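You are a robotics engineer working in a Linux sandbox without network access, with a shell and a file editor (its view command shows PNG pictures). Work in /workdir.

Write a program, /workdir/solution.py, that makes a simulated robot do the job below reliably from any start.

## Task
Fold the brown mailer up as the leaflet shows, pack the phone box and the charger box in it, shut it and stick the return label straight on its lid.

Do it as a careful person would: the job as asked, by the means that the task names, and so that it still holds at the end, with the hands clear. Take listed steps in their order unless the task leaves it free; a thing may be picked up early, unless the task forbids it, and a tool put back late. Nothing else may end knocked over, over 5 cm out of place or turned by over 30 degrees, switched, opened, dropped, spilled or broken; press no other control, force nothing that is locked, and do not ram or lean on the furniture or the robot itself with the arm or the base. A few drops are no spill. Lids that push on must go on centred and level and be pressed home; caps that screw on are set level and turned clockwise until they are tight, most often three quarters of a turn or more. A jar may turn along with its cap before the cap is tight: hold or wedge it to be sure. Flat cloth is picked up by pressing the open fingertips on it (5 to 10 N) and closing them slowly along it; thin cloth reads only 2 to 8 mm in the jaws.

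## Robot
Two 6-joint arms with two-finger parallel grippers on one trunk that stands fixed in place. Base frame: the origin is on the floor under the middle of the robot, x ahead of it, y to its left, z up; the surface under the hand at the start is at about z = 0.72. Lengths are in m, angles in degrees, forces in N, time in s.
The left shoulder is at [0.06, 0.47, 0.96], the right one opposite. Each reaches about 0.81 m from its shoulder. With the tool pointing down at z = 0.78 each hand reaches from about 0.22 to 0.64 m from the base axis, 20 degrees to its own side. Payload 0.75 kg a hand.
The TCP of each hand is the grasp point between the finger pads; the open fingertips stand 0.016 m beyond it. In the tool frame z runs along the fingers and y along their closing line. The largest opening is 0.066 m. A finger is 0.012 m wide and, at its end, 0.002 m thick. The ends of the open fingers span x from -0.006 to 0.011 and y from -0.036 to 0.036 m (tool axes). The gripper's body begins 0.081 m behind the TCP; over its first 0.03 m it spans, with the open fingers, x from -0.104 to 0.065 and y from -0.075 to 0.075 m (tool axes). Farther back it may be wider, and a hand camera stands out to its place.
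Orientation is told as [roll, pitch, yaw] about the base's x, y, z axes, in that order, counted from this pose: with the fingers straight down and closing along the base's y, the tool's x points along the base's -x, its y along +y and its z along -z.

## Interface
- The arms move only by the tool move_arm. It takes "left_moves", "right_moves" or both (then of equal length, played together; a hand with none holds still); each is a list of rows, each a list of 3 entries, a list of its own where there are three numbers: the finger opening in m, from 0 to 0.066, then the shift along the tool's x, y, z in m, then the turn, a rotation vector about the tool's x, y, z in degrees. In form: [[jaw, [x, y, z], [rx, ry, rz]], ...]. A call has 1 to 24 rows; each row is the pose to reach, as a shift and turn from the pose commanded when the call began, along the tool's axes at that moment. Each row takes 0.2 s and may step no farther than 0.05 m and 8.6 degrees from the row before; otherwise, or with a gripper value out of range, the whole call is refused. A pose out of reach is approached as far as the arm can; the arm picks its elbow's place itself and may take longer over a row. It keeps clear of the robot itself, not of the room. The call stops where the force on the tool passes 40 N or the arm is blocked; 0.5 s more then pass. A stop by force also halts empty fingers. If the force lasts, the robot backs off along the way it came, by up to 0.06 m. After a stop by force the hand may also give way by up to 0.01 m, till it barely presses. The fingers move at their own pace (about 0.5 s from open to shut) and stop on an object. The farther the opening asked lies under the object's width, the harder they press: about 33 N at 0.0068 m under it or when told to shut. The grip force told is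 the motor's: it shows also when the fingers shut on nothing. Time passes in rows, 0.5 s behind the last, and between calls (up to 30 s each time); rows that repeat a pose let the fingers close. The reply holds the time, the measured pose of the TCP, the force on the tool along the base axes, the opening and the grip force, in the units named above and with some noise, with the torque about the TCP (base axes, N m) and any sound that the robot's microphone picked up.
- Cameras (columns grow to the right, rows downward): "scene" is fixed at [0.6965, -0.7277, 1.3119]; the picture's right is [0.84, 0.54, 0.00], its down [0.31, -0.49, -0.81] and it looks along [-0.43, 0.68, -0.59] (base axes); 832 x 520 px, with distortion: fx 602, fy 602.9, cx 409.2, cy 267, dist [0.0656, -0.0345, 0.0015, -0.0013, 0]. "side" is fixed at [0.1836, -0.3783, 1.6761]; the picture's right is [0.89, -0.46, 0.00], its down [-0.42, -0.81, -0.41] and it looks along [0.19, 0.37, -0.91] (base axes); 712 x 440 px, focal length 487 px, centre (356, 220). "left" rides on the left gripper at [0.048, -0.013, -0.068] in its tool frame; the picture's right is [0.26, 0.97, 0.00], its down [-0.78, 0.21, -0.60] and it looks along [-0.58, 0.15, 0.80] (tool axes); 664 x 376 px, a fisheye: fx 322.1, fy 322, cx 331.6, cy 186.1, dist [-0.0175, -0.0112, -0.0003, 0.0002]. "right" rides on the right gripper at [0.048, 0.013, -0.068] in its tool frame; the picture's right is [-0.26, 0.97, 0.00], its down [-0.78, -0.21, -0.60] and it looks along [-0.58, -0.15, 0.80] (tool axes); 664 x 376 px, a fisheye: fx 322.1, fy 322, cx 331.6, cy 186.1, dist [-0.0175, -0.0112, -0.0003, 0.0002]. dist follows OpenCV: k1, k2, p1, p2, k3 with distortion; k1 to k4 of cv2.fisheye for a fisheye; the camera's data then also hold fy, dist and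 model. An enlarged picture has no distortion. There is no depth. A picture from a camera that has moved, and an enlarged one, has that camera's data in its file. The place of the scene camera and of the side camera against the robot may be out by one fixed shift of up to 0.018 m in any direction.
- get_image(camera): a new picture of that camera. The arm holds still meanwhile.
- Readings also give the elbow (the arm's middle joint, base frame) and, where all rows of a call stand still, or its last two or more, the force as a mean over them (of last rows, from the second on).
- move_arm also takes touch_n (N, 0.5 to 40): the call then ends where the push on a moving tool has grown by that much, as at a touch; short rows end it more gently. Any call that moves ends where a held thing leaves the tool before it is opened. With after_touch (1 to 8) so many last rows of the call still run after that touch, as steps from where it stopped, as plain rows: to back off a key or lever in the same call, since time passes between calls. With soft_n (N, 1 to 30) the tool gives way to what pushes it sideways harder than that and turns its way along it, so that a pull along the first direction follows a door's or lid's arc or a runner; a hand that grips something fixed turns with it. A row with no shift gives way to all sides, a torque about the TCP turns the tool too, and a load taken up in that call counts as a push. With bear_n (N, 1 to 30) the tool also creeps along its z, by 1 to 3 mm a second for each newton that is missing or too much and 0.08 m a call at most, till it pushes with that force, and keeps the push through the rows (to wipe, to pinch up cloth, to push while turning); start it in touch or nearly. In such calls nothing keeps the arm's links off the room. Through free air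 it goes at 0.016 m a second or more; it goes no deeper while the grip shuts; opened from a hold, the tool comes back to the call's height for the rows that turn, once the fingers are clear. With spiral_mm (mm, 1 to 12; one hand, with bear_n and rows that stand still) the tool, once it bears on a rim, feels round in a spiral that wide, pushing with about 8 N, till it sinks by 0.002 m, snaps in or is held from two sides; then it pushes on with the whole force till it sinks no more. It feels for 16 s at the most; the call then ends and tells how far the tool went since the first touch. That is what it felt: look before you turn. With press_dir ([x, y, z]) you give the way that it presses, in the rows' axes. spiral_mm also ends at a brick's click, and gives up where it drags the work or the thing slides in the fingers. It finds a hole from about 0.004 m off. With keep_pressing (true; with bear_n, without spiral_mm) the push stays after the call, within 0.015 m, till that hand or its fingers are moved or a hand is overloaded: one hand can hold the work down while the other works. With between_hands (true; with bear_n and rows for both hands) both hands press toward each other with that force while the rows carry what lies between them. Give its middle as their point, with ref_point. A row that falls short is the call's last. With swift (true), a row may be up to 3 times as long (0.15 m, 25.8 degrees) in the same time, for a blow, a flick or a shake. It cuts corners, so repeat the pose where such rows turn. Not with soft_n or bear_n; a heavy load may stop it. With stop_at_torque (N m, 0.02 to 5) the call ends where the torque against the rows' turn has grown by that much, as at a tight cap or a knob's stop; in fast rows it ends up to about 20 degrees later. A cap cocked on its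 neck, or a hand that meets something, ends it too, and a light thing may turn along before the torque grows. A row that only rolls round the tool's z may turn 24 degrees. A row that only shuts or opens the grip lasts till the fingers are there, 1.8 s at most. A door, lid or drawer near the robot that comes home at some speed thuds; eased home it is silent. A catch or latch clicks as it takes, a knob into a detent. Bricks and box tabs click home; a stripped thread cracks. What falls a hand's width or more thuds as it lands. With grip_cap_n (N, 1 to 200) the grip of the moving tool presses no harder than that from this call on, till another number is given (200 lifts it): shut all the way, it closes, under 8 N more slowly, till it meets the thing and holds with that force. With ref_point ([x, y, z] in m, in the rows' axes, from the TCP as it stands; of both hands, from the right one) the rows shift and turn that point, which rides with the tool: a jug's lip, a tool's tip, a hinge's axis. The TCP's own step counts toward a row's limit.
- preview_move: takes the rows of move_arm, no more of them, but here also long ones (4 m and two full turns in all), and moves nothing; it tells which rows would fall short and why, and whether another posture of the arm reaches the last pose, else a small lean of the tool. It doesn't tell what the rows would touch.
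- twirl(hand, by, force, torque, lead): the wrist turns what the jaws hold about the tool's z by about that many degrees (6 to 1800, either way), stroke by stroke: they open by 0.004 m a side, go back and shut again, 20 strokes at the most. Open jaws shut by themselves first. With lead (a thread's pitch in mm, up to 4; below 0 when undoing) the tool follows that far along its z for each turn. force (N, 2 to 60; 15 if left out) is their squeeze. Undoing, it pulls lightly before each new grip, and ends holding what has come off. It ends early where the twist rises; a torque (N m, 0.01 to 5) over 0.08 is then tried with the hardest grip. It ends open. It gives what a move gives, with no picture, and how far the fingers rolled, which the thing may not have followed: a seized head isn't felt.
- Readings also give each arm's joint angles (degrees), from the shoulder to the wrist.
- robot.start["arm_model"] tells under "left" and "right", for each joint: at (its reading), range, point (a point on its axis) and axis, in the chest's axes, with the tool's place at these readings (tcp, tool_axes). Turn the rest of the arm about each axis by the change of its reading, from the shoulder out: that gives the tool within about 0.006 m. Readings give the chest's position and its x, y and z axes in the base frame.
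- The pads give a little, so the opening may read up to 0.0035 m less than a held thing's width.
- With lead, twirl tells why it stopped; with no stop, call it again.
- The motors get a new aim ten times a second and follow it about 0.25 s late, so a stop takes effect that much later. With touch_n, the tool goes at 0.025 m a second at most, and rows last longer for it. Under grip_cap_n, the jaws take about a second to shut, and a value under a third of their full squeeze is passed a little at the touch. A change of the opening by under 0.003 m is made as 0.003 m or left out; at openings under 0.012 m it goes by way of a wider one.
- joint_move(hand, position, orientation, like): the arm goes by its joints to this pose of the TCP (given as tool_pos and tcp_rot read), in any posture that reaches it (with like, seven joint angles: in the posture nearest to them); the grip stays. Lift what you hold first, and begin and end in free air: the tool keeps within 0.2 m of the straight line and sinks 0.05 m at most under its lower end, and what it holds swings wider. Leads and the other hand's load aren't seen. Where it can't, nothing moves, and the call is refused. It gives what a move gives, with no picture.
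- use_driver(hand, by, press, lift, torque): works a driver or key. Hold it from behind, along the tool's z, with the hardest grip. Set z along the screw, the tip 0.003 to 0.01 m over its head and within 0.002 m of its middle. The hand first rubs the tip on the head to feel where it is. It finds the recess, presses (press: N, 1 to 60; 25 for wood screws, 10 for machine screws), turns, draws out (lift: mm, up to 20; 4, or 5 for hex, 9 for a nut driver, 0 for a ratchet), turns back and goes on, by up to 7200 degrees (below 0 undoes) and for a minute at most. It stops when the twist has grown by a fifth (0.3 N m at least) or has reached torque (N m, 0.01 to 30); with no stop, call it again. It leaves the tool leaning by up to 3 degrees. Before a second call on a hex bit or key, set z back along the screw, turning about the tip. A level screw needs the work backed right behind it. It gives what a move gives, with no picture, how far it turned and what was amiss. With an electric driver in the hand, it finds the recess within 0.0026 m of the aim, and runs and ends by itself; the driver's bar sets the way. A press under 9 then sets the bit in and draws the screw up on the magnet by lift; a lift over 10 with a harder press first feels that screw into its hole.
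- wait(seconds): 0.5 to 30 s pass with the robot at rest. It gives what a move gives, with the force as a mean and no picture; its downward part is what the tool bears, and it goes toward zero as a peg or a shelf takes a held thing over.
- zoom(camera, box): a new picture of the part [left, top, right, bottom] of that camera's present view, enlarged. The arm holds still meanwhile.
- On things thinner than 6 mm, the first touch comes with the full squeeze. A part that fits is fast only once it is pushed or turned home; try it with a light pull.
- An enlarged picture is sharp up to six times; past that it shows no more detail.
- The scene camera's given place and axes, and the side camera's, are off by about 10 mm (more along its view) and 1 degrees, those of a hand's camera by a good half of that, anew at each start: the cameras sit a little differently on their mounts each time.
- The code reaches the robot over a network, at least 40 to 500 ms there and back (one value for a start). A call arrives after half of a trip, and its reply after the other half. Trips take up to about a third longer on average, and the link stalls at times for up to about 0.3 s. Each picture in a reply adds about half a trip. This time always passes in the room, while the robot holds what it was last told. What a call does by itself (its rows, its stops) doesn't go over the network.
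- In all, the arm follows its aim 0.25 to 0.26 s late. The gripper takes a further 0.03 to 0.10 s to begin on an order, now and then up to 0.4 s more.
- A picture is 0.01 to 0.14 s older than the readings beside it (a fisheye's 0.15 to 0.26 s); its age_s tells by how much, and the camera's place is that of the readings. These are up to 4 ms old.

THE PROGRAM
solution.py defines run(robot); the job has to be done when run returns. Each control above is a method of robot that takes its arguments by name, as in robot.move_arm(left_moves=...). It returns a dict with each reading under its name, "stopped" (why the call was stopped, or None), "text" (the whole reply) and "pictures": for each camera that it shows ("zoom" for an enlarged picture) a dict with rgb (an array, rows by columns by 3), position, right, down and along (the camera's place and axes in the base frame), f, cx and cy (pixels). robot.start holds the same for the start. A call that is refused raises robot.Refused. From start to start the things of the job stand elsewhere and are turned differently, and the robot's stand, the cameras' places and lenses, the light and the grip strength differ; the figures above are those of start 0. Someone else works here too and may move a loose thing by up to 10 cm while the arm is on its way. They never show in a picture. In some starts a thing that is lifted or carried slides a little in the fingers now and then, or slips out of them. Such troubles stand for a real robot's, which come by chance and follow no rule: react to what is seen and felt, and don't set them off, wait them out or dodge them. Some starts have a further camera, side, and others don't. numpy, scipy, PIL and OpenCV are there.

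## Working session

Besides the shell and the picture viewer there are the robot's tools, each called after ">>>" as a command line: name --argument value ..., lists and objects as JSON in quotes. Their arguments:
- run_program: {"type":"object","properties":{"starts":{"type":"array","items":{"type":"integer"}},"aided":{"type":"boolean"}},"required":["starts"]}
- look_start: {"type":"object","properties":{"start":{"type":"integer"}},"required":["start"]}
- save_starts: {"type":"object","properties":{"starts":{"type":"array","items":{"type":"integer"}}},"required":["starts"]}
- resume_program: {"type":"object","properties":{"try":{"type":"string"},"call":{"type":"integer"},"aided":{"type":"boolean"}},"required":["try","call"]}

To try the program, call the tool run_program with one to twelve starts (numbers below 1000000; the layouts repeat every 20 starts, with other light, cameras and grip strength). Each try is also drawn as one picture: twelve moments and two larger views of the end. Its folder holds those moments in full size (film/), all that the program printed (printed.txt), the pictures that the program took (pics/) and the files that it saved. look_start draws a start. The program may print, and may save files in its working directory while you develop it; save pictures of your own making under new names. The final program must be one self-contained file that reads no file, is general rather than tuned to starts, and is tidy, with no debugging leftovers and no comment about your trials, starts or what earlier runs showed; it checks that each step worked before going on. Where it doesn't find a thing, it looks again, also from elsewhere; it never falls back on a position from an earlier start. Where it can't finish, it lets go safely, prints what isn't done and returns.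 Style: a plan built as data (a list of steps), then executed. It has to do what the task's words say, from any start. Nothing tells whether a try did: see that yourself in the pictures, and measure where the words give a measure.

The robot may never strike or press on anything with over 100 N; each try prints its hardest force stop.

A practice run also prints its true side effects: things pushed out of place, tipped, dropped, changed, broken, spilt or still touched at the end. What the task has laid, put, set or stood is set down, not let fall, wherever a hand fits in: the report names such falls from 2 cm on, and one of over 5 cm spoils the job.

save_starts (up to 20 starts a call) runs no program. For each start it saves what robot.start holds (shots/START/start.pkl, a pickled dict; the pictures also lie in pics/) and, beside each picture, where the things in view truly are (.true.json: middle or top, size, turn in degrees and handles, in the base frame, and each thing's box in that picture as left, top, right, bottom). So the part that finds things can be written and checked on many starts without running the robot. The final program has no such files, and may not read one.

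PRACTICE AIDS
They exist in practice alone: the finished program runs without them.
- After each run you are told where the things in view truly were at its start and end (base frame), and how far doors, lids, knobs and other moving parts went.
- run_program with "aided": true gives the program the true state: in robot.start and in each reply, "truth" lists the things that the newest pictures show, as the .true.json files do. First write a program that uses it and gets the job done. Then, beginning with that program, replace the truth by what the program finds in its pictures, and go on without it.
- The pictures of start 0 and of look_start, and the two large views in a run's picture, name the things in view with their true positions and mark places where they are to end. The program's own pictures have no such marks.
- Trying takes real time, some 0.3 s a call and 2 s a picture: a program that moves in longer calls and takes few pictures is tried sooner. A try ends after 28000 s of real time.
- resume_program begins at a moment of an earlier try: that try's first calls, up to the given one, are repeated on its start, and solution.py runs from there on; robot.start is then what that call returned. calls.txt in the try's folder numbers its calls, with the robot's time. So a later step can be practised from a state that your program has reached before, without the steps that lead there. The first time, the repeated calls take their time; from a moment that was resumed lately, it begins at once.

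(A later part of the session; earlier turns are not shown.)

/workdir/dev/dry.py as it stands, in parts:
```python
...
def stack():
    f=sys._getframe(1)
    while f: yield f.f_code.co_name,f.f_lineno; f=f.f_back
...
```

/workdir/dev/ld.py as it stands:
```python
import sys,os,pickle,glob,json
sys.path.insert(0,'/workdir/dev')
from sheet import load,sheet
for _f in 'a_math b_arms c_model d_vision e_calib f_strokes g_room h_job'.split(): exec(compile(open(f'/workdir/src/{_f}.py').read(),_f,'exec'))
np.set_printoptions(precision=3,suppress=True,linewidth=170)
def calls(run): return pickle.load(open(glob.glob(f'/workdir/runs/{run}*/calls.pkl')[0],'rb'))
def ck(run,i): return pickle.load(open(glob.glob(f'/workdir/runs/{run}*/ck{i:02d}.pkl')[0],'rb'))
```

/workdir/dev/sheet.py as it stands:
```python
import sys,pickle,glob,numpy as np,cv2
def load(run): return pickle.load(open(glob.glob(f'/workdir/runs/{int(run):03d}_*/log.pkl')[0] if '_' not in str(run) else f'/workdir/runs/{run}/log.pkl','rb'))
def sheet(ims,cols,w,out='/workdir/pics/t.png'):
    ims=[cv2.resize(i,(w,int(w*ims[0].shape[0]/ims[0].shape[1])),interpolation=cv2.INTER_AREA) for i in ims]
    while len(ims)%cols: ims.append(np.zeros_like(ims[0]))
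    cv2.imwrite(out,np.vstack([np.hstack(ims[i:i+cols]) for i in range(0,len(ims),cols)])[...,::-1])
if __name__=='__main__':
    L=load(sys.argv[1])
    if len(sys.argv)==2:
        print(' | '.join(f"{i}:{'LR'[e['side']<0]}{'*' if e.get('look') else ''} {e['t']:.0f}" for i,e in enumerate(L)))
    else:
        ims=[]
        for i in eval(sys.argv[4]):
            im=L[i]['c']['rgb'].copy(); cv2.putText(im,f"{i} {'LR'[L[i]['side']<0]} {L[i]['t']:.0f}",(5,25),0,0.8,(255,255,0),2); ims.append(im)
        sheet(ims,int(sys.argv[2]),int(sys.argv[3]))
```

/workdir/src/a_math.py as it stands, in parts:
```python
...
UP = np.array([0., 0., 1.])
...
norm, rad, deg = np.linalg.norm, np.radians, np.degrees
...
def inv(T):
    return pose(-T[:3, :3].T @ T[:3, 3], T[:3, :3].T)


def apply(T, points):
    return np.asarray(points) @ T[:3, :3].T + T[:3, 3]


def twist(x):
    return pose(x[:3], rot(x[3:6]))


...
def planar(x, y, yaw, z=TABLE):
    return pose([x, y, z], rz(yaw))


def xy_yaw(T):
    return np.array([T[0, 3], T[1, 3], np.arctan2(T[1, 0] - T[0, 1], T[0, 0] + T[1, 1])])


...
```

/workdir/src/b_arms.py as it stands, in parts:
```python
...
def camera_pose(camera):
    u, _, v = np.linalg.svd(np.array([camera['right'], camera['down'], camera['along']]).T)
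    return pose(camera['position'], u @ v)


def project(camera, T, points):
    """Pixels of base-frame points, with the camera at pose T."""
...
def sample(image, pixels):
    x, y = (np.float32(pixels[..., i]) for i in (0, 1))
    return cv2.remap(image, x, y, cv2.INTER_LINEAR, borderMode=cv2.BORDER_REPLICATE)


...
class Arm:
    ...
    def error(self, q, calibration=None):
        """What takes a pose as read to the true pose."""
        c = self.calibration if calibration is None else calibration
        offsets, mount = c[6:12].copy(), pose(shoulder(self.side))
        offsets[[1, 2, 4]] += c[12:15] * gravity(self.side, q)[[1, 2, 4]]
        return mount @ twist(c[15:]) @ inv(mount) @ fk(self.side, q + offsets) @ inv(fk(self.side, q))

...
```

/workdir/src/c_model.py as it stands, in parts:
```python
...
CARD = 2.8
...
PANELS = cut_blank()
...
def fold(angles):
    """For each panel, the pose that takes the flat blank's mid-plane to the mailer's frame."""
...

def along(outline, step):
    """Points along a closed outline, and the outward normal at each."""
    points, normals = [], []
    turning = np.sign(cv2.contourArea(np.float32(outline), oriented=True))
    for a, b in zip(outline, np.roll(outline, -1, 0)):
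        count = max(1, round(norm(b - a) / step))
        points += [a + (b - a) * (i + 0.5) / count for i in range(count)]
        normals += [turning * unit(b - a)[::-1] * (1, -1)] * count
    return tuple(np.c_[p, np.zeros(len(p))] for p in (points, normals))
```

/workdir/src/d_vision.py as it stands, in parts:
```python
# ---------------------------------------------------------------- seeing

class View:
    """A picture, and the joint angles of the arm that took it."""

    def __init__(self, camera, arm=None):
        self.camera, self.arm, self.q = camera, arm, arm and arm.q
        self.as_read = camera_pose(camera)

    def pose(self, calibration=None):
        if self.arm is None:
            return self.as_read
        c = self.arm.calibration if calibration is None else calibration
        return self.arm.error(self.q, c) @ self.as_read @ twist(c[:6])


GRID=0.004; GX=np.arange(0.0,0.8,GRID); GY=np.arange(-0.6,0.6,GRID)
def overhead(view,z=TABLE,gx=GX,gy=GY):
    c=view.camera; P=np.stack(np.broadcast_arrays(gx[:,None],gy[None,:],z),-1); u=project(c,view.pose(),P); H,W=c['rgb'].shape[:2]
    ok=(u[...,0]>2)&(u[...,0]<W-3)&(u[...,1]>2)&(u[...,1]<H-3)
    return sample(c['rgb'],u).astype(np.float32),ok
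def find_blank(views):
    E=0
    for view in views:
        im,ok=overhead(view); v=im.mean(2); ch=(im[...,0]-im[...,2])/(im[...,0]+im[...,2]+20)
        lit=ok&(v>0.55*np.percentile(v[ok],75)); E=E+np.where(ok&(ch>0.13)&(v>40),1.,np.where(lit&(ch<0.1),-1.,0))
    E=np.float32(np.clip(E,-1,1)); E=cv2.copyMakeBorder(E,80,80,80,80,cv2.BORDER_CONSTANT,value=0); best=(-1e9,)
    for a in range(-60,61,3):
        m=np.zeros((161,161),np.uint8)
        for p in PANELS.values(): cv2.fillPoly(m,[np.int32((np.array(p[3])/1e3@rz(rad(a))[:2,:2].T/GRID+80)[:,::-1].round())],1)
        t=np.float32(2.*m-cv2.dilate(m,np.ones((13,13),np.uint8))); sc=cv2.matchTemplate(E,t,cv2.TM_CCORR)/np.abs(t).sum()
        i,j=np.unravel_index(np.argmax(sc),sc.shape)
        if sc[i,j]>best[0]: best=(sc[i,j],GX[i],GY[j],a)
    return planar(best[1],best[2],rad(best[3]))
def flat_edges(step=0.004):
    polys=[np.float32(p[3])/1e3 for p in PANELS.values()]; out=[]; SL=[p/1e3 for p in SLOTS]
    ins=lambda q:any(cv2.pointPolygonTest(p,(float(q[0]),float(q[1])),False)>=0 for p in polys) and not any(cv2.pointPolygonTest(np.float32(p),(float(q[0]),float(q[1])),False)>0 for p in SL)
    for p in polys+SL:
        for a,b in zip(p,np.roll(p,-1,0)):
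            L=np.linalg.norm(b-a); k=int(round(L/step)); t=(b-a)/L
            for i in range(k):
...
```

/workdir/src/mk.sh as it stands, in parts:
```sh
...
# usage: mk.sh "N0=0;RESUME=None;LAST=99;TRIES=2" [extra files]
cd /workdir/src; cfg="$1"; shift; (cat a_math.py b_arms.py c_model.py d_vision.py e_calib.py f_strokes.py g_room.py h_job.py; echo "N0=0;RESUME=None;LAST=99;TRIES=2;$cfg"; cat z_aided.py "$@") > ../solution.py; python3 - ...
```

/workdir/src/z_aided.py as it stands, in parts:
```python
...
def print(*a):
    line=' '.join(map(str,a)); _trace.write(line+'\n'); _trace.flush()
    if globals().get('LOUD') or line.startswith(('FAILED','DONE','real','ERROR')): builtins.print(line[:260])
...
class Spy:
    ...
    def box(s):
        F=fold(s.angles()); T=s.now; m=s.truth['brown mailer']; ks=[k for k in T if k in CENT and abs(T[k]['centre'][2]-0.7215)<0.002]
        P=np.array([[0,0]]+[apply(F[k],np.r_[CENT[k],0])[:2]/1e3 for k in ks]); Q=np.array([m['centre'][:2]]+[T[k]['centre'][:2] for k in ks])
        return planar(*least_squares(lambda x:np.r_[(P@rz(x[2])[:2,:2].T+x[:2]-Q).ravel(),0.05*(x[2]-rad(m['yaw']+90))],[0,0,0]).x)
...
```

View /workdir/pics/t.png

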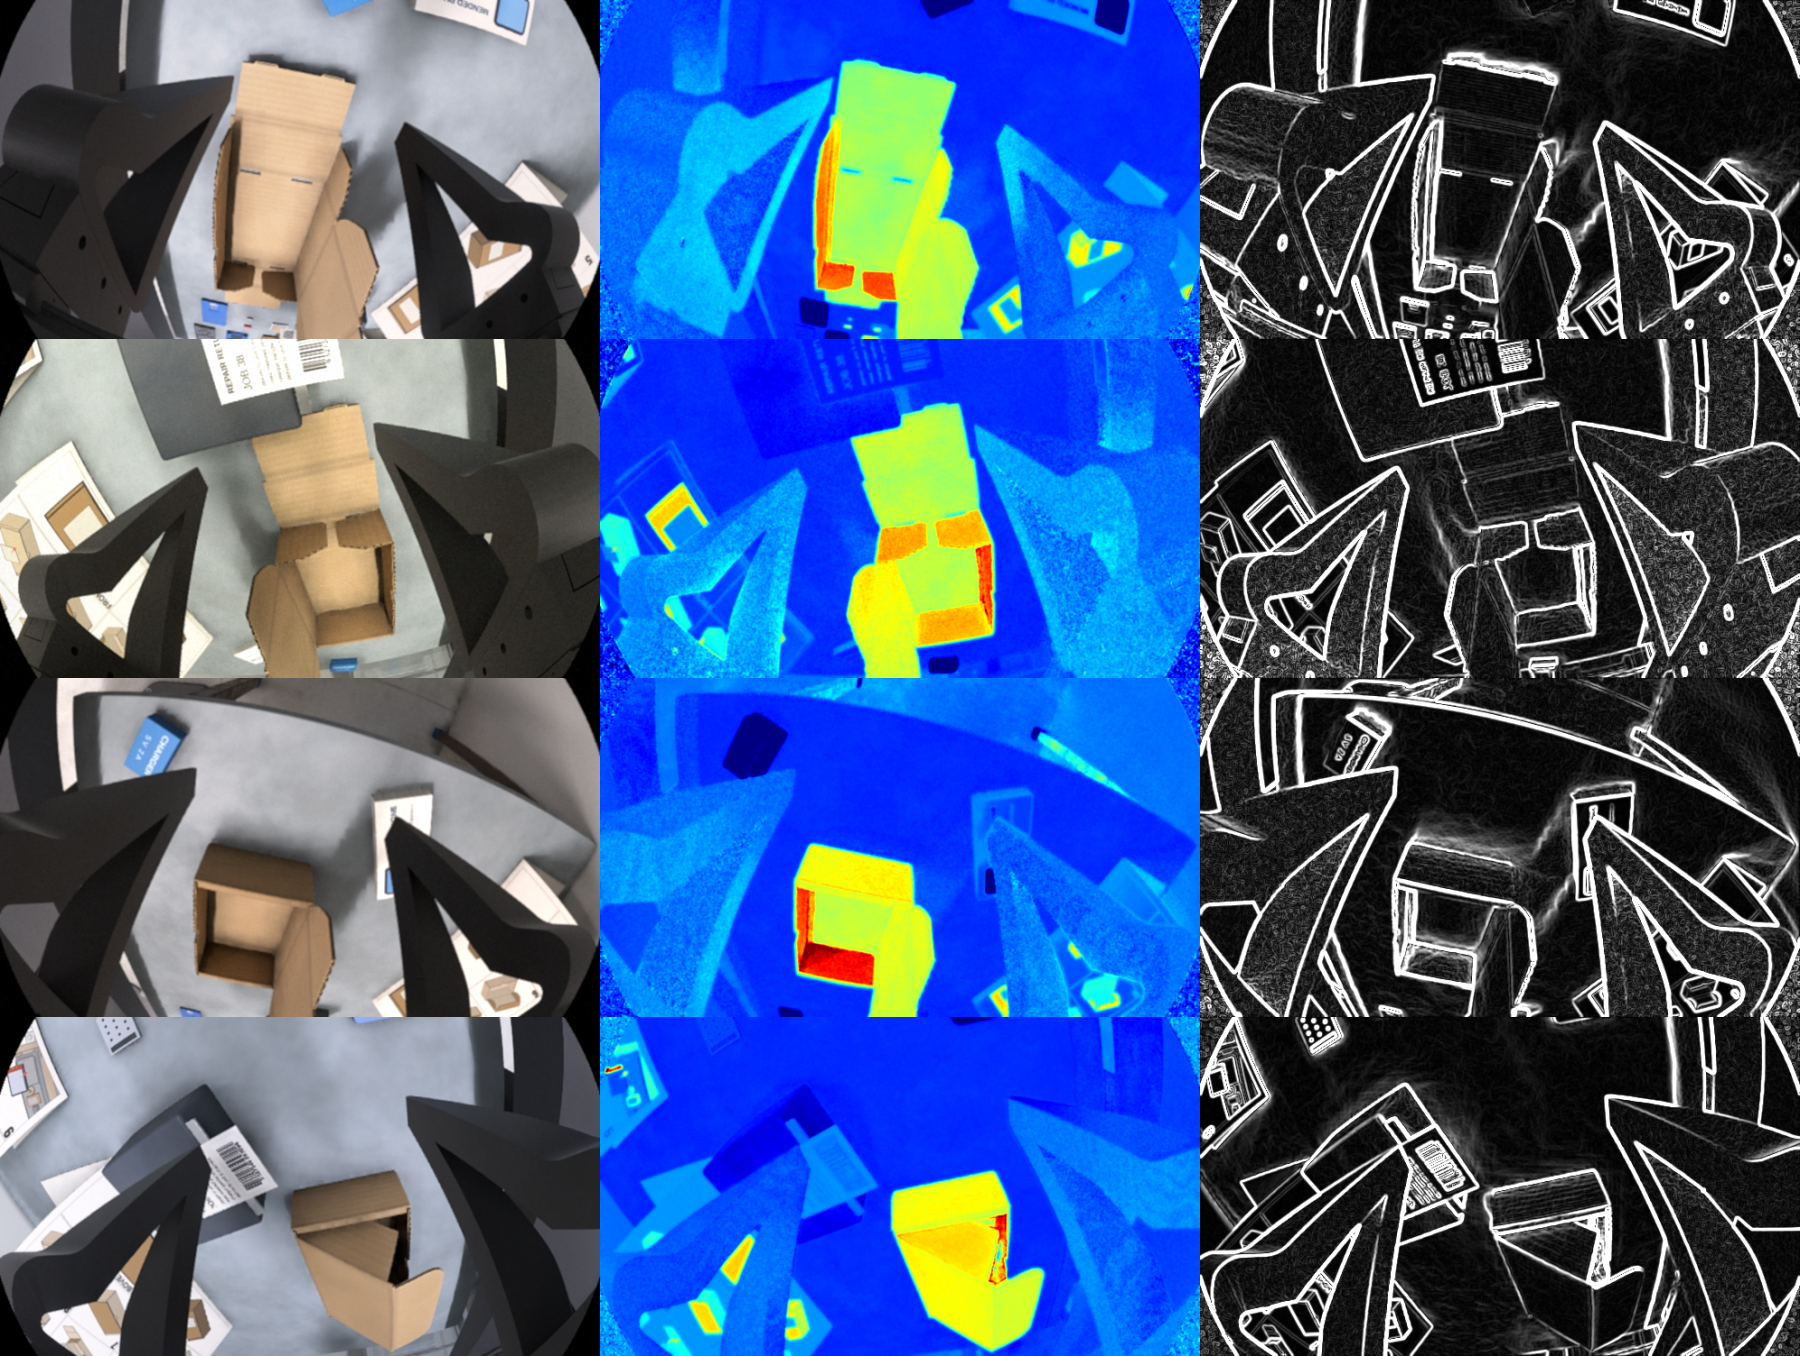

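```bash
cd /workdir/src; cp d_vision.py ../dev/d_vision_old.py; python3 - <<'E'
old=open('d_vision.py').read()
tail=old[old.index('GRID=0.004'):]
new='''# ---------------------------------------------------------------- seeing

class View:
    """A picture, the joint angles of the arm that took it, and what its pixels tell."""

    def __init__(self, camera, arm=None):
        self.camera, self.arm, self.q = camera, arm, arm and arm.q
        self.as_read = camera_pose(camera)
        image = cv2.GaussianBlur(np.float32(camera['rgb']), (0, 0), 0.7)
        red, blue, grey = image[..., 0], image[..., 2], image.mean(2)
        warmth = (red - blue) / (red + blue + 10)
        lit = grey > 0.6 * np.percentile(grey, 80)
        self.warmth = warmth - np.percentile(warmth[lit], 30)
        self.light = grey / np.percentile(grey[lit & (np.abs(self.warmth) < 0.02)], 60)
        dark = np.uint8((self.light < 0.42) & (cv2.blur(self.warmth, (3, 3)) < 0.18))
        dark = cv2.morphologyEx(dark, cv2.MORPH_OPEN, np.ones((7, 7), np.uint8))
        self.clear = np.float32(1 - cv2.dilate(dark, np.ones((5, 5), np.uint8)))    # neither a finger nor the feeder
        self.brown = np.clip((self.warmth - 0.13) / 0.06, -1, 1) * self.clear
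        shade = np.log(grey + 12)
        self.slope = np.dstack([cv2.Sobel(shade, -1, 1, 0) / 8, cv2.Sobel(shade, -1, 0, 1) / 8, self.clear])

    def pose(self, calibration=None):
        if self.arm is None:
            return self.as_read
        c = self.arm.calibration if calibration is None else calibration
        return self.arm.error(self.q, c) @ self.as_read @ twist(c[:6])

    def cover(self, polygons):
        """The mask of polygons that are given in pixels."""
        mask = np.zeros(self.light.shape, np.uint8)
        for polygon in polygons:
            cv2.fillPoly(mask, [np.int32(np.clip(polygon, -2000, 2000) * 16)], 1, shift=4)
        return mask

    def edges(self, a, b):
        """For segments from pixels a to b: how much each looks like an edge (0 to 1), and its length in view."""
        gx, gy, clear = cv2.remap(self.slope, np.float32((a + b) / 2)[None], None, cv2.INTER_LINEAR)[0].T
        dx, dy = (b - a).T
        length = np.hypot(dx, dy) + 1e-9
        across = np.maximum(np.abs(gx * dy - gy * dx) - 0.7 * np.abs(gx * dx + gy * dy), 0) / length
        return across / (across + 0.04), length * clear


def climb(score, x, moves, rounds):
    """Maximise a score by trial moves, which are halved after each round."""
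    best = score(x)
    for size in 0.5 ** np.arange(rounds):
        for _ in range(5):
            start = x
            for move_ in moves * size:
                for step in (move_, -move_):
                    before = best
                    while (value := score(x + step)) > best:
                        best, x = value, x + step
                    if best > before:
                        break
            if x is start:
                break
            leap = x - start
            while (value := score(x + leap)) > best:
                best, x = value, x + leap
    return x, best


class Outline:
    """The outlines of all panels in short segments, and how they look from a camera."""

    ORIGIN = np.array([130, 240])

    def __init__(self):
        self.owners = np.full((420, 480), -1, np.int8)      # the panel at each millimetre of the flat blank
        rings = []
        for k, panel in enumerate(PANELS.values()):
            cv2.fillPoly(self.owners, [np.int32((panel.outline + self.ORIGIN)[:, ::-1] * 16)], k, shift=4)
            rings.append(along(panel.outline, 8, 0))
        self.points, self.normals = (np.vstack(part) for part in zip(*rings))
        counts = [len(points) for points, _ in rings]
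        self.panel, self.ends = np.repeat(np.arange(len(rings)), counts), np.cumsum(counts)
        self.next = np.arange(1, len(self.points) + 1)
        self.next[self.ends - 1] = self.ends - counts
        self.middles = (self.points + self.points[self.next]) / 2
        parents = np.array([list(PANELS).index(p.parent) if p.parent else -2 for p in PANELS.values()] + [-2])
        beyond = self.owner(self.middles + 1.5 * self.normals)
        self.crease = (parents[beyond] == self.panel) | (parents[self.panel] == beyond)

    def owner(self, points):
        i, j = (np.clip(points[..., k] + self.ORIGIN[k] + 0.5, 0, self.owners.shape[k] - 1).astype(int) for k in (0, 1))
        return self.owners[i, j]

    def draw(self, camera, T, frames):
        """The pixels of the outlines, and which segments are in sight, from a camera at T on the mailer."""
        R, t = frames[:, :3, :3], frames[:, :3, 3]
        eyes = np.einsum('kji,kj->ki', R, T[:3, 3] * 1e3 - t)
        sight = eyes[self.panel] - self.points
        face = -np.sign(sight[:, 2] * (sight * self.normals).sum(1)) * CARD / 2
        points = np.einsum('nij,nj->ni', R[self.panel], self.points + face[:, None] * UP) + t[self.panel]
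        middles = (points + points[self.next]) / 2
        local = (middles - t[:, None]) @ R
        behind = local[..., 2] * np.sign(eyes[:, 2:]) < -CARD * 0.6
        k, n = np.nonzero(behind)
        hits = local[k, n] + (eyes[k] - local[k, n]) * (local[k, n, 2] / (local[k, n, 2] - eyes[k, 2]))[:, None]
        seen = np.ones(len(points), bool)
        seen[n[self.owner(hits) == k]] = False
        return project(camera, T, points / 1e3), seen

    def match(self, view, T, frames):
        """How well the mailer covers the brown of a view and lies on its edges."""
        pixels, seen = self.draw(view.camera, T, frames)
        mask = view.cover(np.split(pixels, self.ends[:-1]))
        strength, length = view.edges(pixels, pixels[self.next])
        gain = np.where(self.crease, 0.5 * (strength - 0.1), strength - 0.25)
        return cv2.mean(view.brown, mask)[0] * cv2.countNonZero(mask) + 6 * (gain * length)[seen].sum(), mask


OUTLINE = Outline()
HINGES = list(PANELS)[1:]


def track(views, box, angles, expected, loose):
    """Fit the mailer's place and its loose hinges to the views.

    Each hinge that is expected to have moved is sought over its whole range.
    Returns the pose, the angles, and the share of the brown that the fit leaves unexplained.
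    """
    cameras = [view.pose() for view in views]
    before, hoped = (np.array([state[name] for name in loose]) for state in (angles, {**angles, **expected}))
    moving = np.array([name in expected for name in loose], bool)

    def matches(x):
        frames = np.array(list(fold({**angles, **dict(zip(loose, x[3:]))}).values()))
        to_box = inv(planar(*x[:3], box[2, 3]))
        return [OUTLINE.match(view, to_box @ T, frames) for view, T in zip(views, cameras)]

    def score(x):
        change = np.minimum(np.abs(x[3:] - before), np.abs(x[3:] - hoped))
        return sum(value for value, _ in matches(x)) - (np.where(moving, 2, 6) * np.minimum(change, 25)).sum()

    def scan(x, indices, step):
        trials = [x]
        for values in product(np.arange(-12, 110, step), repeat=len(indices)):
            trials.append(x.copy())
            trials[-1][indices] = values
        return max(trials, key=score)

    def misfit(x):
        wrong = whole = 0
        for view, (_, mask) in zip(views, matches(x)):
            blobs = cv2.connectedComponents(np.uint8(view.brown > 0) | mask)[1]
            card = np.isin(blobs, np.unique(blobs[mask > 0])) & (view.brown > 0)
            differ = np.uint8((card & (mask == 0)) | ((mask > 0) & (view.brown < 0) & (np.abs(view.warmth) < 0.025)))
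            wrong += cv2.erode(differ, np.ones((4, 4), np.uint8)).sum()
            whole += mask.sum()
        return wrong / max(whole, 1)

    axes = np.eye(3 + len(loose))
    slides, bends = axes[:3] * [[0.001], [0.001], [rad(0.6)]], axes[3:]
    pairs = [(loose.index(PANELS[name].parent), k) for k, name in enumerate(loose) if PANELS[name].parent in loose]
    pairs = [pair for pair in pairs if moving[list(pair)].all()]
    x = max((climb(score, np.r_[xy_yaw(box), start], 12 * slides, 3) for start in {tuple(hoped), tuple(before)}),
            key=lambda found: found[1])[0]
    for pair in pairs:
        x = scan(x, np.add(pair, 3), 15)
    for k in np.flatnonzero(moving):
        x = scan(x, [k + 3], 4)
    counters = [bends[a] - 2 * bends[b] for a, b in pairs]
    x = climb(score, x, np.vstack([2 * slides, 4 * np.vstack([np.zeros((0, len(x))), *bends, *counters])]), 3)[0]
    if misfit(x) > 0.01:
        for k in range(len(loose)):
            x = scan(x, [k + 3], 6)
        x = climb(score, x, np.vstack([4 * slides, 8 * bends]), 4)[0]
    return planar(*x[:3], box[2, 3]), {**angles, **dict(zip(loose, x[3:]))}, misfit(x)


'''
open('d_vision.py','w').write(new+tail)
s=open('c_model.py').read()
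s=s.replace('def along(outline, step):','def along(outline, step, phase=0.5):').replace('(i + 0.5) / count','(i + phase) / count')
open('c_model.py','w').write(s)
E
cd /workdir; cat > dev/v2.py <<'E'
exec(open('/workdir/dev/ld.py').read()); import time
def S(run): return pickle.load(open(f'/workdir/dev/set/{run}.pkl','rb'))
def views(s):
    out=[]
    for c,T in s['views']: v=View(c); v.as_read=T; out.append(v)
    return out
def overlay(v,box,angles,color=(0,255,0),im=None):
    px,seen=OUTLINE.draw(v.camera,inv(box)@v.pose(),np.array(list(fold(angles).values()))); im=v.camera['rgb'].copy() if im is None else im
    for a,b in zip(px[seen],px[OUTLINE.next][seen]): cv2.line(im,tuple(np.int32(a*16).tolist()),tuple(np.int32(b*16).tolist()),color,1,cv2.LINE_AA,4)
    return im
def expect(s):
    tag,b,a=s['tag'],s['before']['angles'],s['angles']; g='L' if 'left' in tag else 'R'; ch=max(abs(a[k]-b[k]) for k in a)>6
    if not ch: return {}
    if 'raise' in tag:
        w=tag.split()[2]
        if abs(a[w]-b[w])<10: return {k:12 for k in(w+'_earL',w+'_earR') if a[k]-b[k]>5}
        return {w:86,w+'_earL':-5,w+'_earR':-5}
    if 'loosen' in tag: return {'inner'+g:12}
    if 'ears' in tag: return {k:86 for k in('front_ear'+g,'back_ear'+g) if a[k]-b[k]>5}
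    if 'roll' in tag: return {'outer'+g:90,'top'+g:88,'inner'+g:91}
    if 'wings' in tag: return dict(lid=65,wingL=88,wingR=88)
    if 'crease' in tag: return dict(lid=46,tuck=59)
    if 'tuck the' in tag: return dict(lid=78,tuck=99)
    if 'shut' in tag: return dict(lid=91,tuck=88)
    return {}
def loose_of(b):
    fixed=[k+g for g in'LR' if b['top'+g]>75 and b['outer'+g]>85 for k in('outer','top','inner','front_ear','back_ear')]
    return [k for k in HINGES if k not in fixed+['front','back']*bool(fixed)]
if __name__=='__main__':
  for run in sys.argv[1:]:
    for k,s in enumerate(S(run)):
        V=views(s); t0=time.time(); b=s['before']; ex=expect(s); lo=loose_of(b['angles']); ex={k:v for k,v in ex.items() if k in lo}
        B,A,m=track(V,b['box'],b['angles'],ex,lo); D=inv(s['box'])@B
        bad={n:(round(A[n]),round(s['angles'][n])) for n in lo if abs(A[n]-s['angles'][n])>4}
        print(run[4:],k,s['tag'][:12],f'{time.time()-t0:.1f}s',(D[:2,3]*1e3).round(1),f'{deg(xy_yaw(D)[2]):.1f} m{m*100:.1f}',' '.join(f"{n}{'' if n in s['now'] else '?'}={a}/{t}" for n,(a,t) in bad.items()),flush=True)
E
OMP_NUM_THREADS=1 python3 dev/v2.py 074_start6
```

```text
start6 0 find the mai 1.0s [ 0.5 -0.1] 0.3 m0.0 
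start6 1 raise the fr 0.6s [-0.3 -0.6] 0.2 m0.0 
start6 2 raise the fr 0.6s [1.7 1.8] -0.5 m0.0 
start6 3 raise the fr 1.0s [-0.8  1.6] 0.1 m0.0 
start6 4 raise the fr 2.2s [-0.7  0.2] 0.1 m0.0 
start6 5 raise the ba 0.7s [-0.2  0.3] 0.2 m0.0 topL=5/0 topR=6/0
start6 6 raise the ba 1.2s [-0.2  0.8] -0.0 m0.0 back_earL=18/14 topL=7/0
start6 7 raise the ba 1.8s [-0.3  1.3] -0.1 m0.0 
start6 8 loosen the l 0.8s [ 0.1 -0.3] 0.2 m0.0 lid?=-4/0
start6 9 loosen the l 0.9s [-0.2  0. ] -0.1 m0.0 
start6 10 loosen the r 0.8s [-0.2 -0. ] 0.2 m0.0 
start6 11 fold the rig 0.7s [ 1.2 -0.7] -0.5 m0.0 tuck?=6/0
start6 12 fold the rig 1.3s [-0.4  0.3] 0.0 m0.0 
start6 13 fold the rig 0.6s [-0.3  0.1] 0.2 m0.0 
start6 14 fold the rig 1.0s [0.4 1.1] 0.1 m0.0 
start6 15 fold the lef 0.7s [0.1 0.1] 0.0 m0.0 
start6 16 fold the lef 1.1s [-0.6  0.8] 0.0 m0.0 
start6 17 roll the lef 1.5s [-2.   0.1] 0.4 m0.0 topL=88/82
start6 18 roll the lef 0.4s [-0.2  0.6] -0.1 m0.0 
start6 19 roll the rig 0.5s [ 0.2 -0.3] -0.3 m0.0 tuck?=10/0 topR=5/0
start6 20 roll the rig 1.2s [ 0.  -0.5] -0.2 m0.0 front_earR=96/90 back_earR=94/90 topR=93/84 innerR=91/96
start6 21 roll the rig 0.3s [0.5 0. ] 0.0 m0.1 
start6 22 find phone 0.3s [-0.5 -0. ] 0.6 m0.0 
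start6 23 find charger 0.3s [-0.6  1. ] -0.2 m0.0 
start6 24 fold the lid 1.3s [-2.  -0.1] -0.2 m0.0 wingL=107/88
start6 25 crease the t 0.9s [0.5 0. ] 0.4 m0.0 
start6 26 tuck the fla 1.0s [-1.5  0.4] 0.0 m0.0 tuck?=91/100
start6 27 shut the lid 0.8s [-0.1  1. ] 0.4 m0.0 tuck?=84/88
start6 28 find label 0.4s [0.6 1.1] -0.2 m0.0 
start6 29 find label 0.3s [0.5 1. ] -0.3 m0.4 
start6 30 find label 0.2s [0. 1.] 0.0 m0.4 
```

```bash
cd /workdir; cat > dev/v2.sh <<'E'
cd /workdir; export OMP_NUM_THREADS=1; R=($(ls dev/set | sed 's/.pkl//' | grep -E "${1:-.}")); 
python3 dev/v2.py $(printf '%s\n' "${R[@]}" | awk 'NR%2') > /tmp/va.txt 2>&1 & python3 dev/v2.py $(printf '%s\n' "${R[@]}" | awk 'NR%2==0') > /tmp/vb.txt 2>&1; wait
cat /tmp/va.txt /tmp/vb.txt | python3 -c "
import sys,re,numpy as np
E=[]
for l in sys.stdin:
    m=re.search(r'\[(.*)\] (\S+) m(\S+)(.*)',l)
    if not m: print(l.rstrip()); continue
    e=[*map(float,m[1].split()),float(m[2])]; E.append(e); big=[t for t in m[4].split() if abs(eval(t.split('=')[1].replace('/','-')))>${2:-7}]
    if big or max(map(abs,e[:2]))>2.5 or abs(e[2])>1.2 or float(m[3])>0.7: print(l[:m.start(4)],*big)
print(len(E),np.median(E,0),np.percentile(np.abs(E),[50,90],0).round(2))"
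E
sed -i "s/print(run\[4:\],k/print(run.replace('_start','_'),k/" dev/v2.py; time bash dev/v2.sh
```

```text
059_4 18 fold the rig 1.0s [0.4 0.4] 0.1 m0.0 front_earL=83/69
061_9 7 raise the ba 2.9s [0.8 0.1] -0.6 m0.0 tuck=13/0 wingL?=9/-1 front_earR?=-10/3
061_9 12 raise the ba 2.8s [2.7 0.4] 0.5 m0.0
065_4 0 roll the lef 2.4s [0.5 1.9] 0.2 m0.0 topL=80/53 innerL=33/62
067_4 0 roll the lef 2.7s [0.5 0.2] -0.3 m0.0 topL=67/40 innerL=40/65
069_4 0 roll the lef 2.4s [-0.4  0.2] 0.3 m0.0 topL=93/79 innerL=91/100
069_4 1 roll the lef 0.6s [-0.5 -0.1] 0.3 m0.0 tuck=9/0
071_4 0 find phone 0.9s [-0. -0.] -0.0 m5.5
071_4 2 fold the lid 2.0s [-1.1 -0.7] 0.2 m0.0 wingR=99/88
073_4 2 tuck the fla 0.8s [-1.  -0.1] -0.3 m0.0 tuck=89/99
073_4 3 shut the lid 1.1s [-0.1  0.5] -0.6 m0.0 tuck=71/88
073_4 5 find label 0.7s [ 0. -0.] 0.3 m2.8
073_4 6 find label 0.6s [0. 0.] 0.0 m4.4
074_17 0 find the mai 1.1s [-0.3 -0.4] 0.0 m1.0
074_17 3 raise the fr 1.0s [1.1 0.6] -0.3 m0.0 topR=9/0
074_17 4 raise the fr 0.6s [1.1 0.3] -0.0 m0.4 topR=11/0
074_2 16 roll the lef 1.7s [-0.2  1.1] -0.2 m0.0 topL=91/81
074_2 19 roll the rig 1.8s [0.9 4.8] -0.8 m0.0 front_earR=80/90 back_earR=81/90 topR=95/82
074_2 22 find phone 1.1s [0.9 2. ] 0.2 m2.4
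074_9 3 raise the fr 1.4s [2.1 1.6] -0.1 m0.0 front_earR=-6/-14
074_9 14 roll the lef 1.5s [0.4 0.6] 0.1 m0.0 back_earL=82/90
074_9 16 roll the rig 1.3s [ 0.1 -1.3] -0.8 m0.0 topR=13/21 innerR=22/14
074_9 18 roll the rig 1.3s [ 1.5 -0.5] -0.6 m0.0 topR=93/83
074_9 20 find phone 0.8s [77.7 45. ] -55.0 m21.9 tuck?=44/1 wingL?=-18/4
074_9 21 pack the cha 1.2s [71.4 14.2] -38.6 m17.3 lid?=74/16 tuck?=9/1 wingL?=95/4 wingR?=11/-1
074_9 22 pack the cha 1.1s [61.1  6.4] -27.4 m14.7 lid?=56/16 tuck?=30/1 wingL?=112/5 wingR?=51/-1
074_9 23 pack the cha 1.3s [68.5  7.4] -36.3 m13.8 lid?=66/16 wingL?=47/5 wingR?=32/-1
074_9 24 find charger 1.6s [50.1  8.2] -1.2 m14.8 lid?=39/16 tuck?=102/1 wingL?=-10/5 wingR?=-46/-1
074_9 25 pack the cha 2.0s [65.4  7.7] -30.0 m13.4 lid?=60/16 tuck?=14/1 wingL?=66/5 wingR?=44/0
074_9 26 pack the cha 2.0s [63.1  5.2] -28.2 m12.7 lid?=60/16 tuck?=10/1 wingL?=20/5 wingR?=46/0
074_9 27 pack the cha 2.1s [53.6 -5.6] -45.7 m13.8 lid?=74/15 tuck?=-19/1 wingL?=25/4 wingR=48/1
074_9 28 find charger 1.7s [38.9  1.7] -15.0 m24.6 lid?=55/15 tuck?=104/1 wingL?=-4/4
074_9 29 pack the cha 1.6s [ 34.3 -13.7] -13.4 m31.5 lid?=39/15 tuck?=105/1 wingL?=72/4
074_9 30 find charger 0.9s [57.6  1.5] 0.2 m5.3 lid?=55/15 tuck?=89/1 wingL=-9/4 wingR?=12/1
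074_9 31 fold the lid 1.2s [70.3 -1.2] 0.3 m28.9 lid=46/15 tuck?=96/1 wingL?=16/4 wingR=11/1
074_9 32 fold the lid 1.3s [70.3 -1.6] 0.3 m6.4 lid=40/15 tuck?=85/1 wingL?=-48/4 wingR=-51/1
074_9 33 fold the lid 1.5s [70.8 -2.1] 0.3 m6.4 lid=40/15 tuck?=84/1 wingL?=-45/4 wingR=-51/1
074_9 34 fold the lid 1.2s [70.4 -1.1] 0.3 m20.3 lid=54/15 tuck?=94/1 wingL?=13/4
061_4 8 raise the ba 2.4s [0.5 0.5] 0.1 m0.0 front?=84/92
061_4 9 raise the ba 1.0s [-5.5  0.9] -0.7 m0.7
061_4 12 loosen the r 1.2s [ 0.  -1.2] -0.3 m0.0 tuck?=13/0
061_4 16 fold the rig 1.0s [-0.1  0.9] -0.1 m0.0 tuck?=8/0
061_4 21 roll the lef 2.5s [-0.2  0.9] 0.2 m0.0 tuck=13/0
061_4 22 roll the lef 2.4s [0.4 1.6] -0.0 m0.0 topL=57/31 innerL=20/45
064_4 2 roll the lef 3.2s [ 1.6 -0.1] -0.2 m0.0 tuck=-12/0 front_earL=96/88 topL=138/47 innerL=77/65
064_4 4 roll the lef 2.2s [-0.  -0.4] -0.0 m0.0 tuck=-14/0 topL=96/19 innerL=-16/66
066_4 0 roll the lef 2.5s [1.7 0.9] -0.4 m0.0 topL=93/45 innerL=8/56
068_4 0 roll the lef 2.7s [1.  1.3] 0.0 m0.0 topL=117/44 innerL=92/64
070_4 0 roll the lef 2.2s [-0.4  0.2] 0.6 m0.0 topL=93/80 innerL=91/99
070_4 3 roll the rig 2.2s [ 1.1 -0.4] 0.3 m0.0 topR=106/83 innerR=79/96
074_13 0 find the mai 1.3s [0. 0.] -0.0 m0.0 topR=10/0
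074_13 6 raise the ba 2.3s [-0.1 -0.9] -0.2 m0.0 back?=86/61
074_13 8 raise the ba 1.0s [0.2 0.4] -0.1 m0.0 back?=86/74
074_13 12 loosen the r 1.3s [0.3 0.1] -0.0 m0.0 innerR=16/8
074_13 20 roll the rig 1.0s [-0.8 -0.4] 0.5 m0.0 topR=-8/0 innerR=20/8
074_13 26 find phone 1.4s [-0.8  0.9] 0.6 m4.6 wingL?=49/71
074_13 27 pack the cha 1.3s [-1.   0.6] -0.4 m17.4
074_13 28 pack the cha 1.0s [-1.   0.1] -0.3 m18.5
074_13 29 pack the cha 1.0s [-0.5  0. ] -0.3 m18.0
074_13 30 pack the cha 1.0s [-1.   0.1] 0.0 m18.5
074_18 7 raise the ba 2.3s [-0.  -0.8] -0.0 m0.0 back?=86/66
074_18 8 raise the ba 1.1s [ 0.4 -1.6] 0.4 m0.0 back?=82/66
074_18 9 raise the ba 1.1s [-0.1 -1.4] 0.1 m0.0 back?=82/66
074_18 10 raise the ba 0.9s [-0.7 -0.8] -0.2 m0.0 back?=82/66
074_18 13 raise the ba 0.9s [-3. -0.] -1.3 m0.7 wingR=-8/0
074_6 19 roll the rig 0.5s [ 0.2 -0.3] -0.3 m0.0 tuck?=10/0
074_6 20 roll the rig 1.4s [ 0.  -0.5] -0.2 m0.0 topR=93/84
074_6 24 fold the lid 1.7s [-2.  -0.1] -0.2 m0.0 wingL=107/88
074_6 26 tuck the fla 1.3s [-1.5  0.4] 0.0 m0.0 tuck?=91/100
075_17 0 find the mai 0.9s [-0.4  0.3] 0.0 m0.9
075_17 1 raise the fr 1.6s [-1.4 -2.7] 0.0 m0.0 topL=-8/0
075_17 6 raise the ba 3.2s [-0.7 -1.1] -0.3 m0.0 back?=90/0
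075_17 8 raise the ba 3.3s [32.  88.9] 19.1 m26.7 front=33/76 back_earL=-34/-2 outerL=40/1 back_earR?=-49/-9 wingR?=18/0
075_17 9 raise the ba 2.6s [-29.8   3.4] -0.9 m2.5 front=120/76 back?=8/72 topL=14/1 topR=15/0
075_17 10 raise the ba 3.1s [-30.3   3.5] -0.9 m2.4 front=118/76 back?=12/72 outerL=9/1 topR=36/0
269 [0.  0.1 0. ] [[0.5 0.6 0.2]
 [1.6 1.8 0.6]]
real	2m58.245s
user	5m35.731s
sys	0m0.782s
```

```bash
cd /workdir; cat > dev/v3.py <<'E'
exec(open('/workdir/dev/v2.py').read().split("if __name__")[0])
ims=[]
for arg in sys.argv[1:]:
    run,k=arg.split(':'); s=S(run.replace('_','_start'))[int(k)]; V=views(s); b=s['before']; ex=expect(s); lo=loose_of(b['angles']); ex={k:v for k,v in ex.items() if k in lo}
    B,A,m=track(V,b['box'],b['angles'],ex,lo)
    for v in V:
        c=project(v.camera,v.pose(),apply(s['box'],[0,0,0.05])); x,y=int(np.clip(c[0]-100,0,464)),int(np.clip(c[1]-110,0,156)); Z=2.2
        for st,col in(((s['box'],s['angles']),(0,255,0)),((B,A),(255,0,255))):
            im=cv2.resize(v.camera['rgb'][y:y+220,x:x+200],None,fx=Z,fy=Z,interpolation=cv2.INTER_CUBIC); im=np.uint8(255*(im/255)**0.7)
            px,seen=OUTLINE.draw(v.camera,inv(st[0])@v.pose(),np.array(list(fold(st[1]).values()))); px=(px-[x,y]+0.5)*Z-0.5
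            for a in ((px+px[OUTLINE.next])/2)[seen]: cv2.circle(im,tuple(np.int32(a*16).tolist()),18,col,-1,cv2.LINE_AA,4)
            ims.append(im)
sheet(ims,4,400)
E
python3 dev/v3.py 073_4:3 073_4:2 068_4:0
```

```text
(no output)
```

View /workdir/pics/t.png

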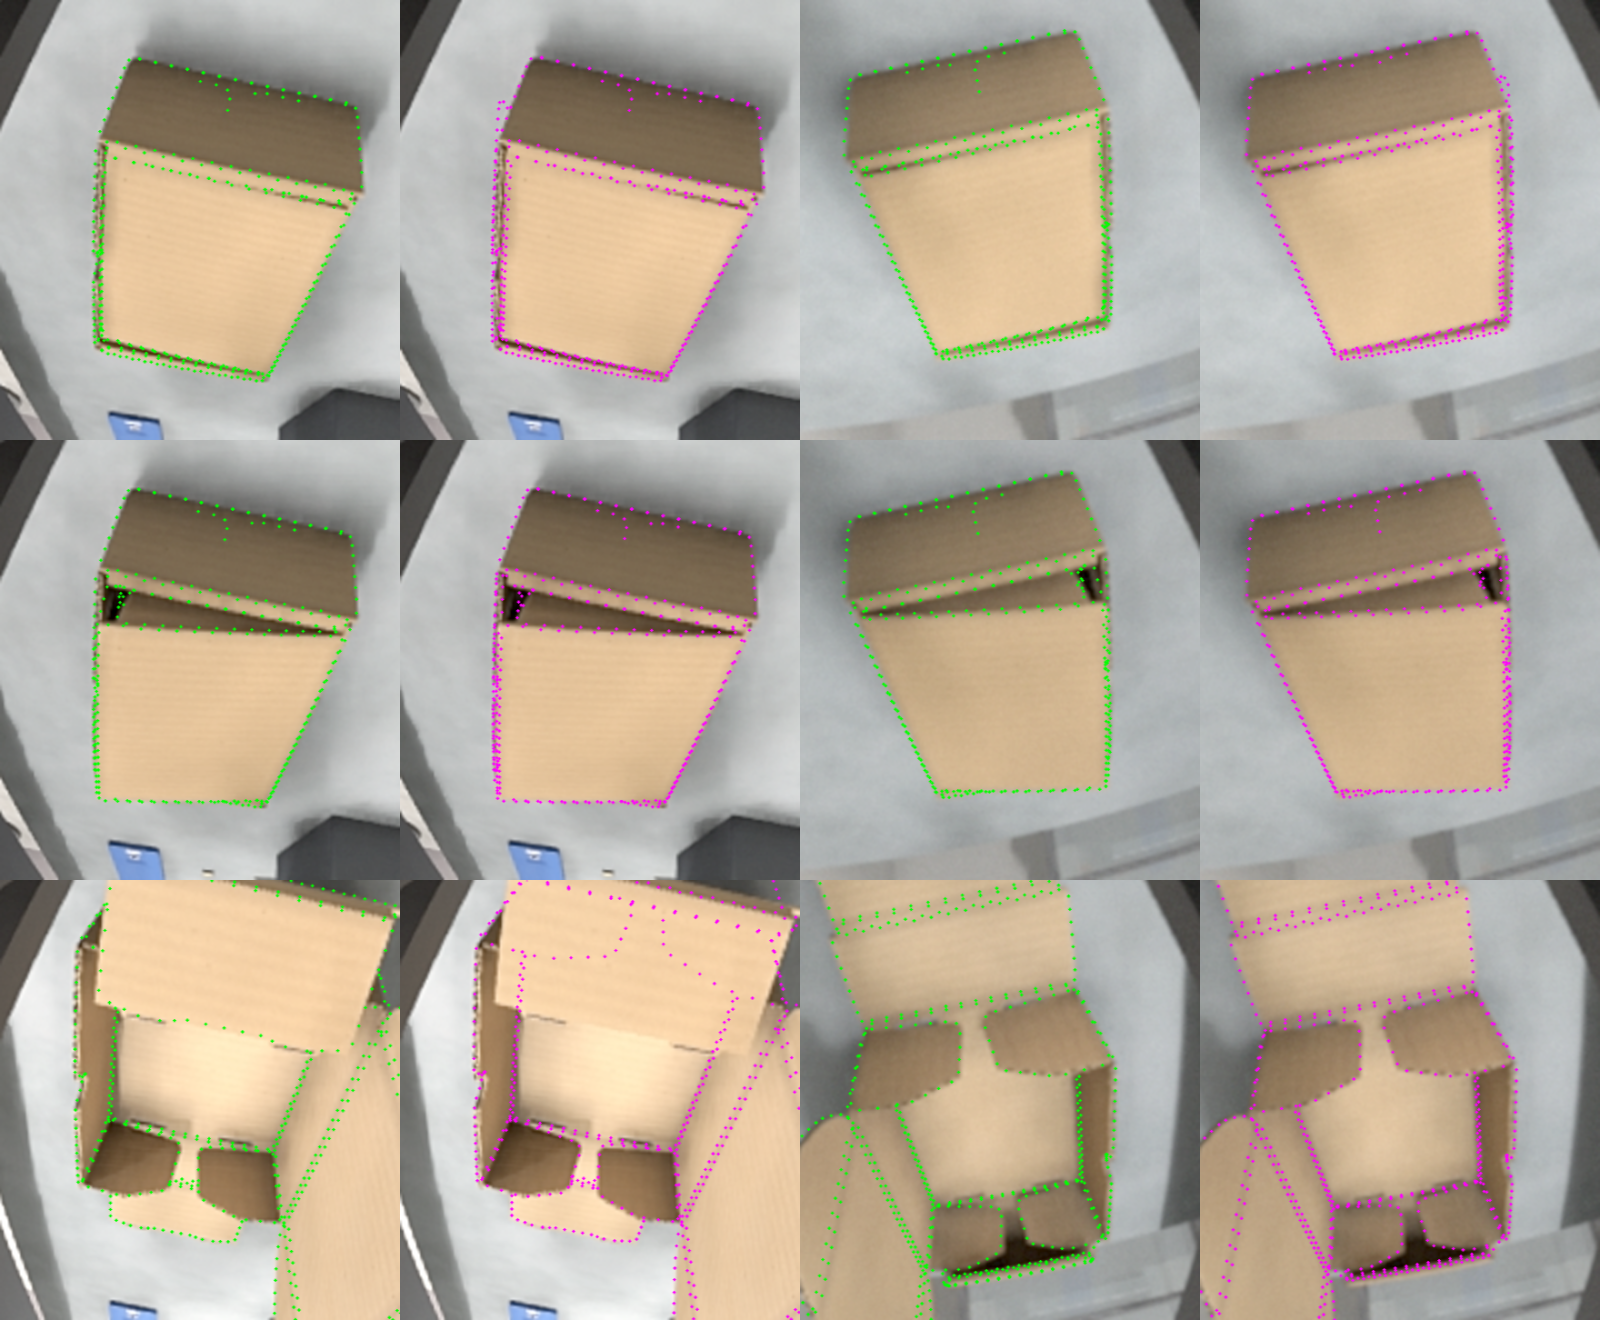

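```bash
cd /workdir/src; cat > ../dev/ed.py <<'E'
def sub(f,a,b,n=1):
    f='/workdir/src/'+f; s=open(f).read(); assert s.count(a)>=1,(f,a); open(f,'w').write(s.replace(a,b) if n==0 else s.replace(a,b,n))
def cut(f,a,b,new):
    f='/workdir/src/'+f; s=open(f).read(); i=s.index(a); j=s.index(b,i) if b else len(s); open(f,'w').write(s[:i]+new+s[j:])
E
python3 - <<'E'
exec(open('/workdir/dev/ed.py').read())
cut('d_vision.py',"        self.brown = np.clip","    def pose(self","""        brown = np.clip((self.warmth - 0.13) / 0.06, -1, 1) * self.clear
        gaps = cv2.connectedComponents(np.uint8(brown <= 0))[1]
        self.brown = np.where(gaps == np.bincount(gaps[gaps > 0]).argmax(), brown, np.maximum(brown, 0))
        shade = np.log(grey + 12)
        slope = np.hypot(cv2.Sobel(shade, -1, 1, 0), cv2.Sobel(shade, -1, 0, 1)) / 8
        self.edge = (slope / (slope + TAU) - BASE) * self.clear

""")
cut('d_vision.py',"    def cover(self","def climb","""    def cover(self, polygons):
        \"\"\"The mask of polygons that are given in pixels.\"\"\"
        mask = np.zeros(self.light.shape, np.uint8)
        for polygon in polygons:
            cv2.fillPoly(mask, [fixed(polygon)], 1, shift=4)
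        return mask

    def traced(self, *groups):
        \"\"\"How well (weight, segments) groups of lines lie on edges. No pixel counts twice.\"\"\"
        lines = np.zeros(self.light.shape, np.uint8)
        for weight, segments in groups:
            cv2.polylines(lines, list(fixed(segments)), False, 255 * weight, 1, cv2.LINE_AA, 4)
        return np.vdot(np.float32(lines), self.edge) / 255


def fixed(pixels):
    return np.int32(np.clip(pixels, -2000, 2000) * 16)


""")
cut('d_vision.py',"        strength, length = view.edges","OUTLINE = ","""        segments = np.stack([pixels, pixels[self.next]], 1)
        edges = view.traced((0.5, segments[seen & self.crease]), (1, segments[seen & ~self.crease]))
        return cv2.mean(view.brown, mask)[0] * cv2.countNonZero(mask) + LAM * edges, mask


""")
sub('d_vision.py','class View:','import os;TAU,BASE,LAM=eval(os.environ.get("VP","0.04,0.25,5"))\nclass View:')
E
cd /workdir; python3 - <<'E'
s=open('dev/v2.py').read()
s=s.replace("lo=loose_of(b['angles']); ex={k:v for k,v in ex.items() if k in lo}","lo=loose_of(b['angles']); ex={k:v for k,v in ex.items() if k in lo}; lo=[k for k in lo if k in ex or abs(b['angles'][k])>3]")
s=s.replace("        V=views(s); t0","        if (run,k) in SKIP or os.environ.get('MOV') and not expect(s): continue\n        V=views(s); t0")
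s=s.replace("def expect","SKIP={(r,k) for r,a in(('074_start9',20),('074_start13',26),('074_start2',22),('075_start17',6),('071_start4',99)) for k in range(a,99)}|{('074_start13',6),('074_start13',8),('074_start18',7),('074_start18',8),('074_start18',9),('074_start18',10)}\ndef expect",1)
open('dev/v2.py','w').write(s)
E
time MOV=1 bash dev/v2.sh
```

```text
061_9 7 raise the ba 2.0s [ 1.8 -0.3] 0.0 m0.0 front_earR?=-10/3
065_4 0 roll the lef 2.0s [0.1 0.9] 0.2 m0.0 topL=77/53 innerL=35/62
067_4 0 roll the lef 1.9s [0.5 0.2] -0.3 m0.0 topL=69/40 innerL=36/65
069_4 0 roll the lef 1.7s [-1.4  0.2] 0.3 m0.0 back_earL=82/90 topL=88/79
069_4 3 roll the rig 1.4s [-1.4 -0.2] -0.0 m0.0 topR=8/58 innerR=97/46
071_4 2 fold the lid 1.5s [-1.6 -0.6] 0.2 m0.0 wingR=116/88
073_4 2 tuck the fla 0.8s [-0.5 -0.1] -0.6 m0.0 tuck=88/99
073_4 3 shut the lid 0.7s [0. 0.] 0.0 m0.0 tuck=72/88
074_2 19 roll the rig 2.2s [-0.7  5.1] -0.8 m1.1 front_earR=82/90 back_earR=81/90 topR=91/82
074_9 16 roll the rig 1.3s [-1.  -0.3] -0.5 m0.0 innerR=22/14
074_9 18 roll the rig 1.4s [-0.5 -1. ] 0.6 m0.3 topR=94/83
061_4 8 raise the ba 1.8s [ 1.1 -0.4] 0.1 m0.0 front?=84/92
064_4 2 roll the lef 1.7s [ 0.1 -0.1] 0.1 m0.0 topL=82/47 innerL=23/65
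064_4 4 roll the lef 1.9s [-0.5  0.1] 0.3 m0.0 topL=84/19 innerL=1/66
066_4 0 roll the lef 1.6s [-0.3  1.4] -0.1 m0.0 topL=-4/45 innerL=102/56
068_4 0 roll the lef 1.8s [1.1 0.8] 0.0 m0.0 topL=67/44 innerL=40/64
070_4 0 roll the lef 1.6s [1.6 0.8] 0.0 m0.0 back_earL=82/90 topL=96/80 innerL=88/99
070_4 3 roll the rig 1.5s [ 0.6 -0.5] -0.0 m0.9 front_earR=82/90
074_6 20 roll the rig 1.2s [ 0.  -0.5] -0.2 m0.9 topR=93/84
074_6 27 shut the lid 0.8s [-0.1  1. ] 0.4 m0.0 tuck?=80/88
116 [-0.1  0.   0. ] [[0.5  0.45 0.1 ]
 [1.15 1.1  0.3 ]]
real	1m1.089s
user	2m0.178s
sys	0m0.578s
```

```bash
cd /workdir; cat > dev/v4.py <<'E'
exec(open('/workdir/dev/ld.py').read())
rows=[]
for run in ('074_start6','074_start9','074_start13','074_start17','074_start18'):
    L=load(run); dB=ck(run,1)['dB']; row=[]
    for e,key,z in zip(L[18:21],('phone box','charger box','return label'),(0.738,0.738,0.795)):
        v=View(e['c']); t=e['truth'][key]; F=dB@planar(*t['centre'][:2],rad(t['yaw']+90*(z>0.75)),z); gx=np.arange(-0.06,0.06,0.0006); gy=np.arange(-0.085,0.085,0.0006) if key[0]!='c' else np.arange(-0.05,0.05,0.0006)
        P=np.stack(np.broadcast_arrays(gy[None,:],-gx[:,None],0.),-1); u=project(v.camera,e['T'],apply(F,P))
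        row+=[sample(v.camera['rgb'],u),cv2.applyColorMap(np.uint8(np.clip(sample(v.warmth,u)/0.3+0.5,0,1)*255),cv2.COLORMAP_JET)[...,::-1]]
    rows.append(np.hstack(row))
cv2.imwrite('/workdir/pics/t.png',np.vstack(rows)[...,::-1])
E
python3 dev/v4.py
```

```text
(no output)
```

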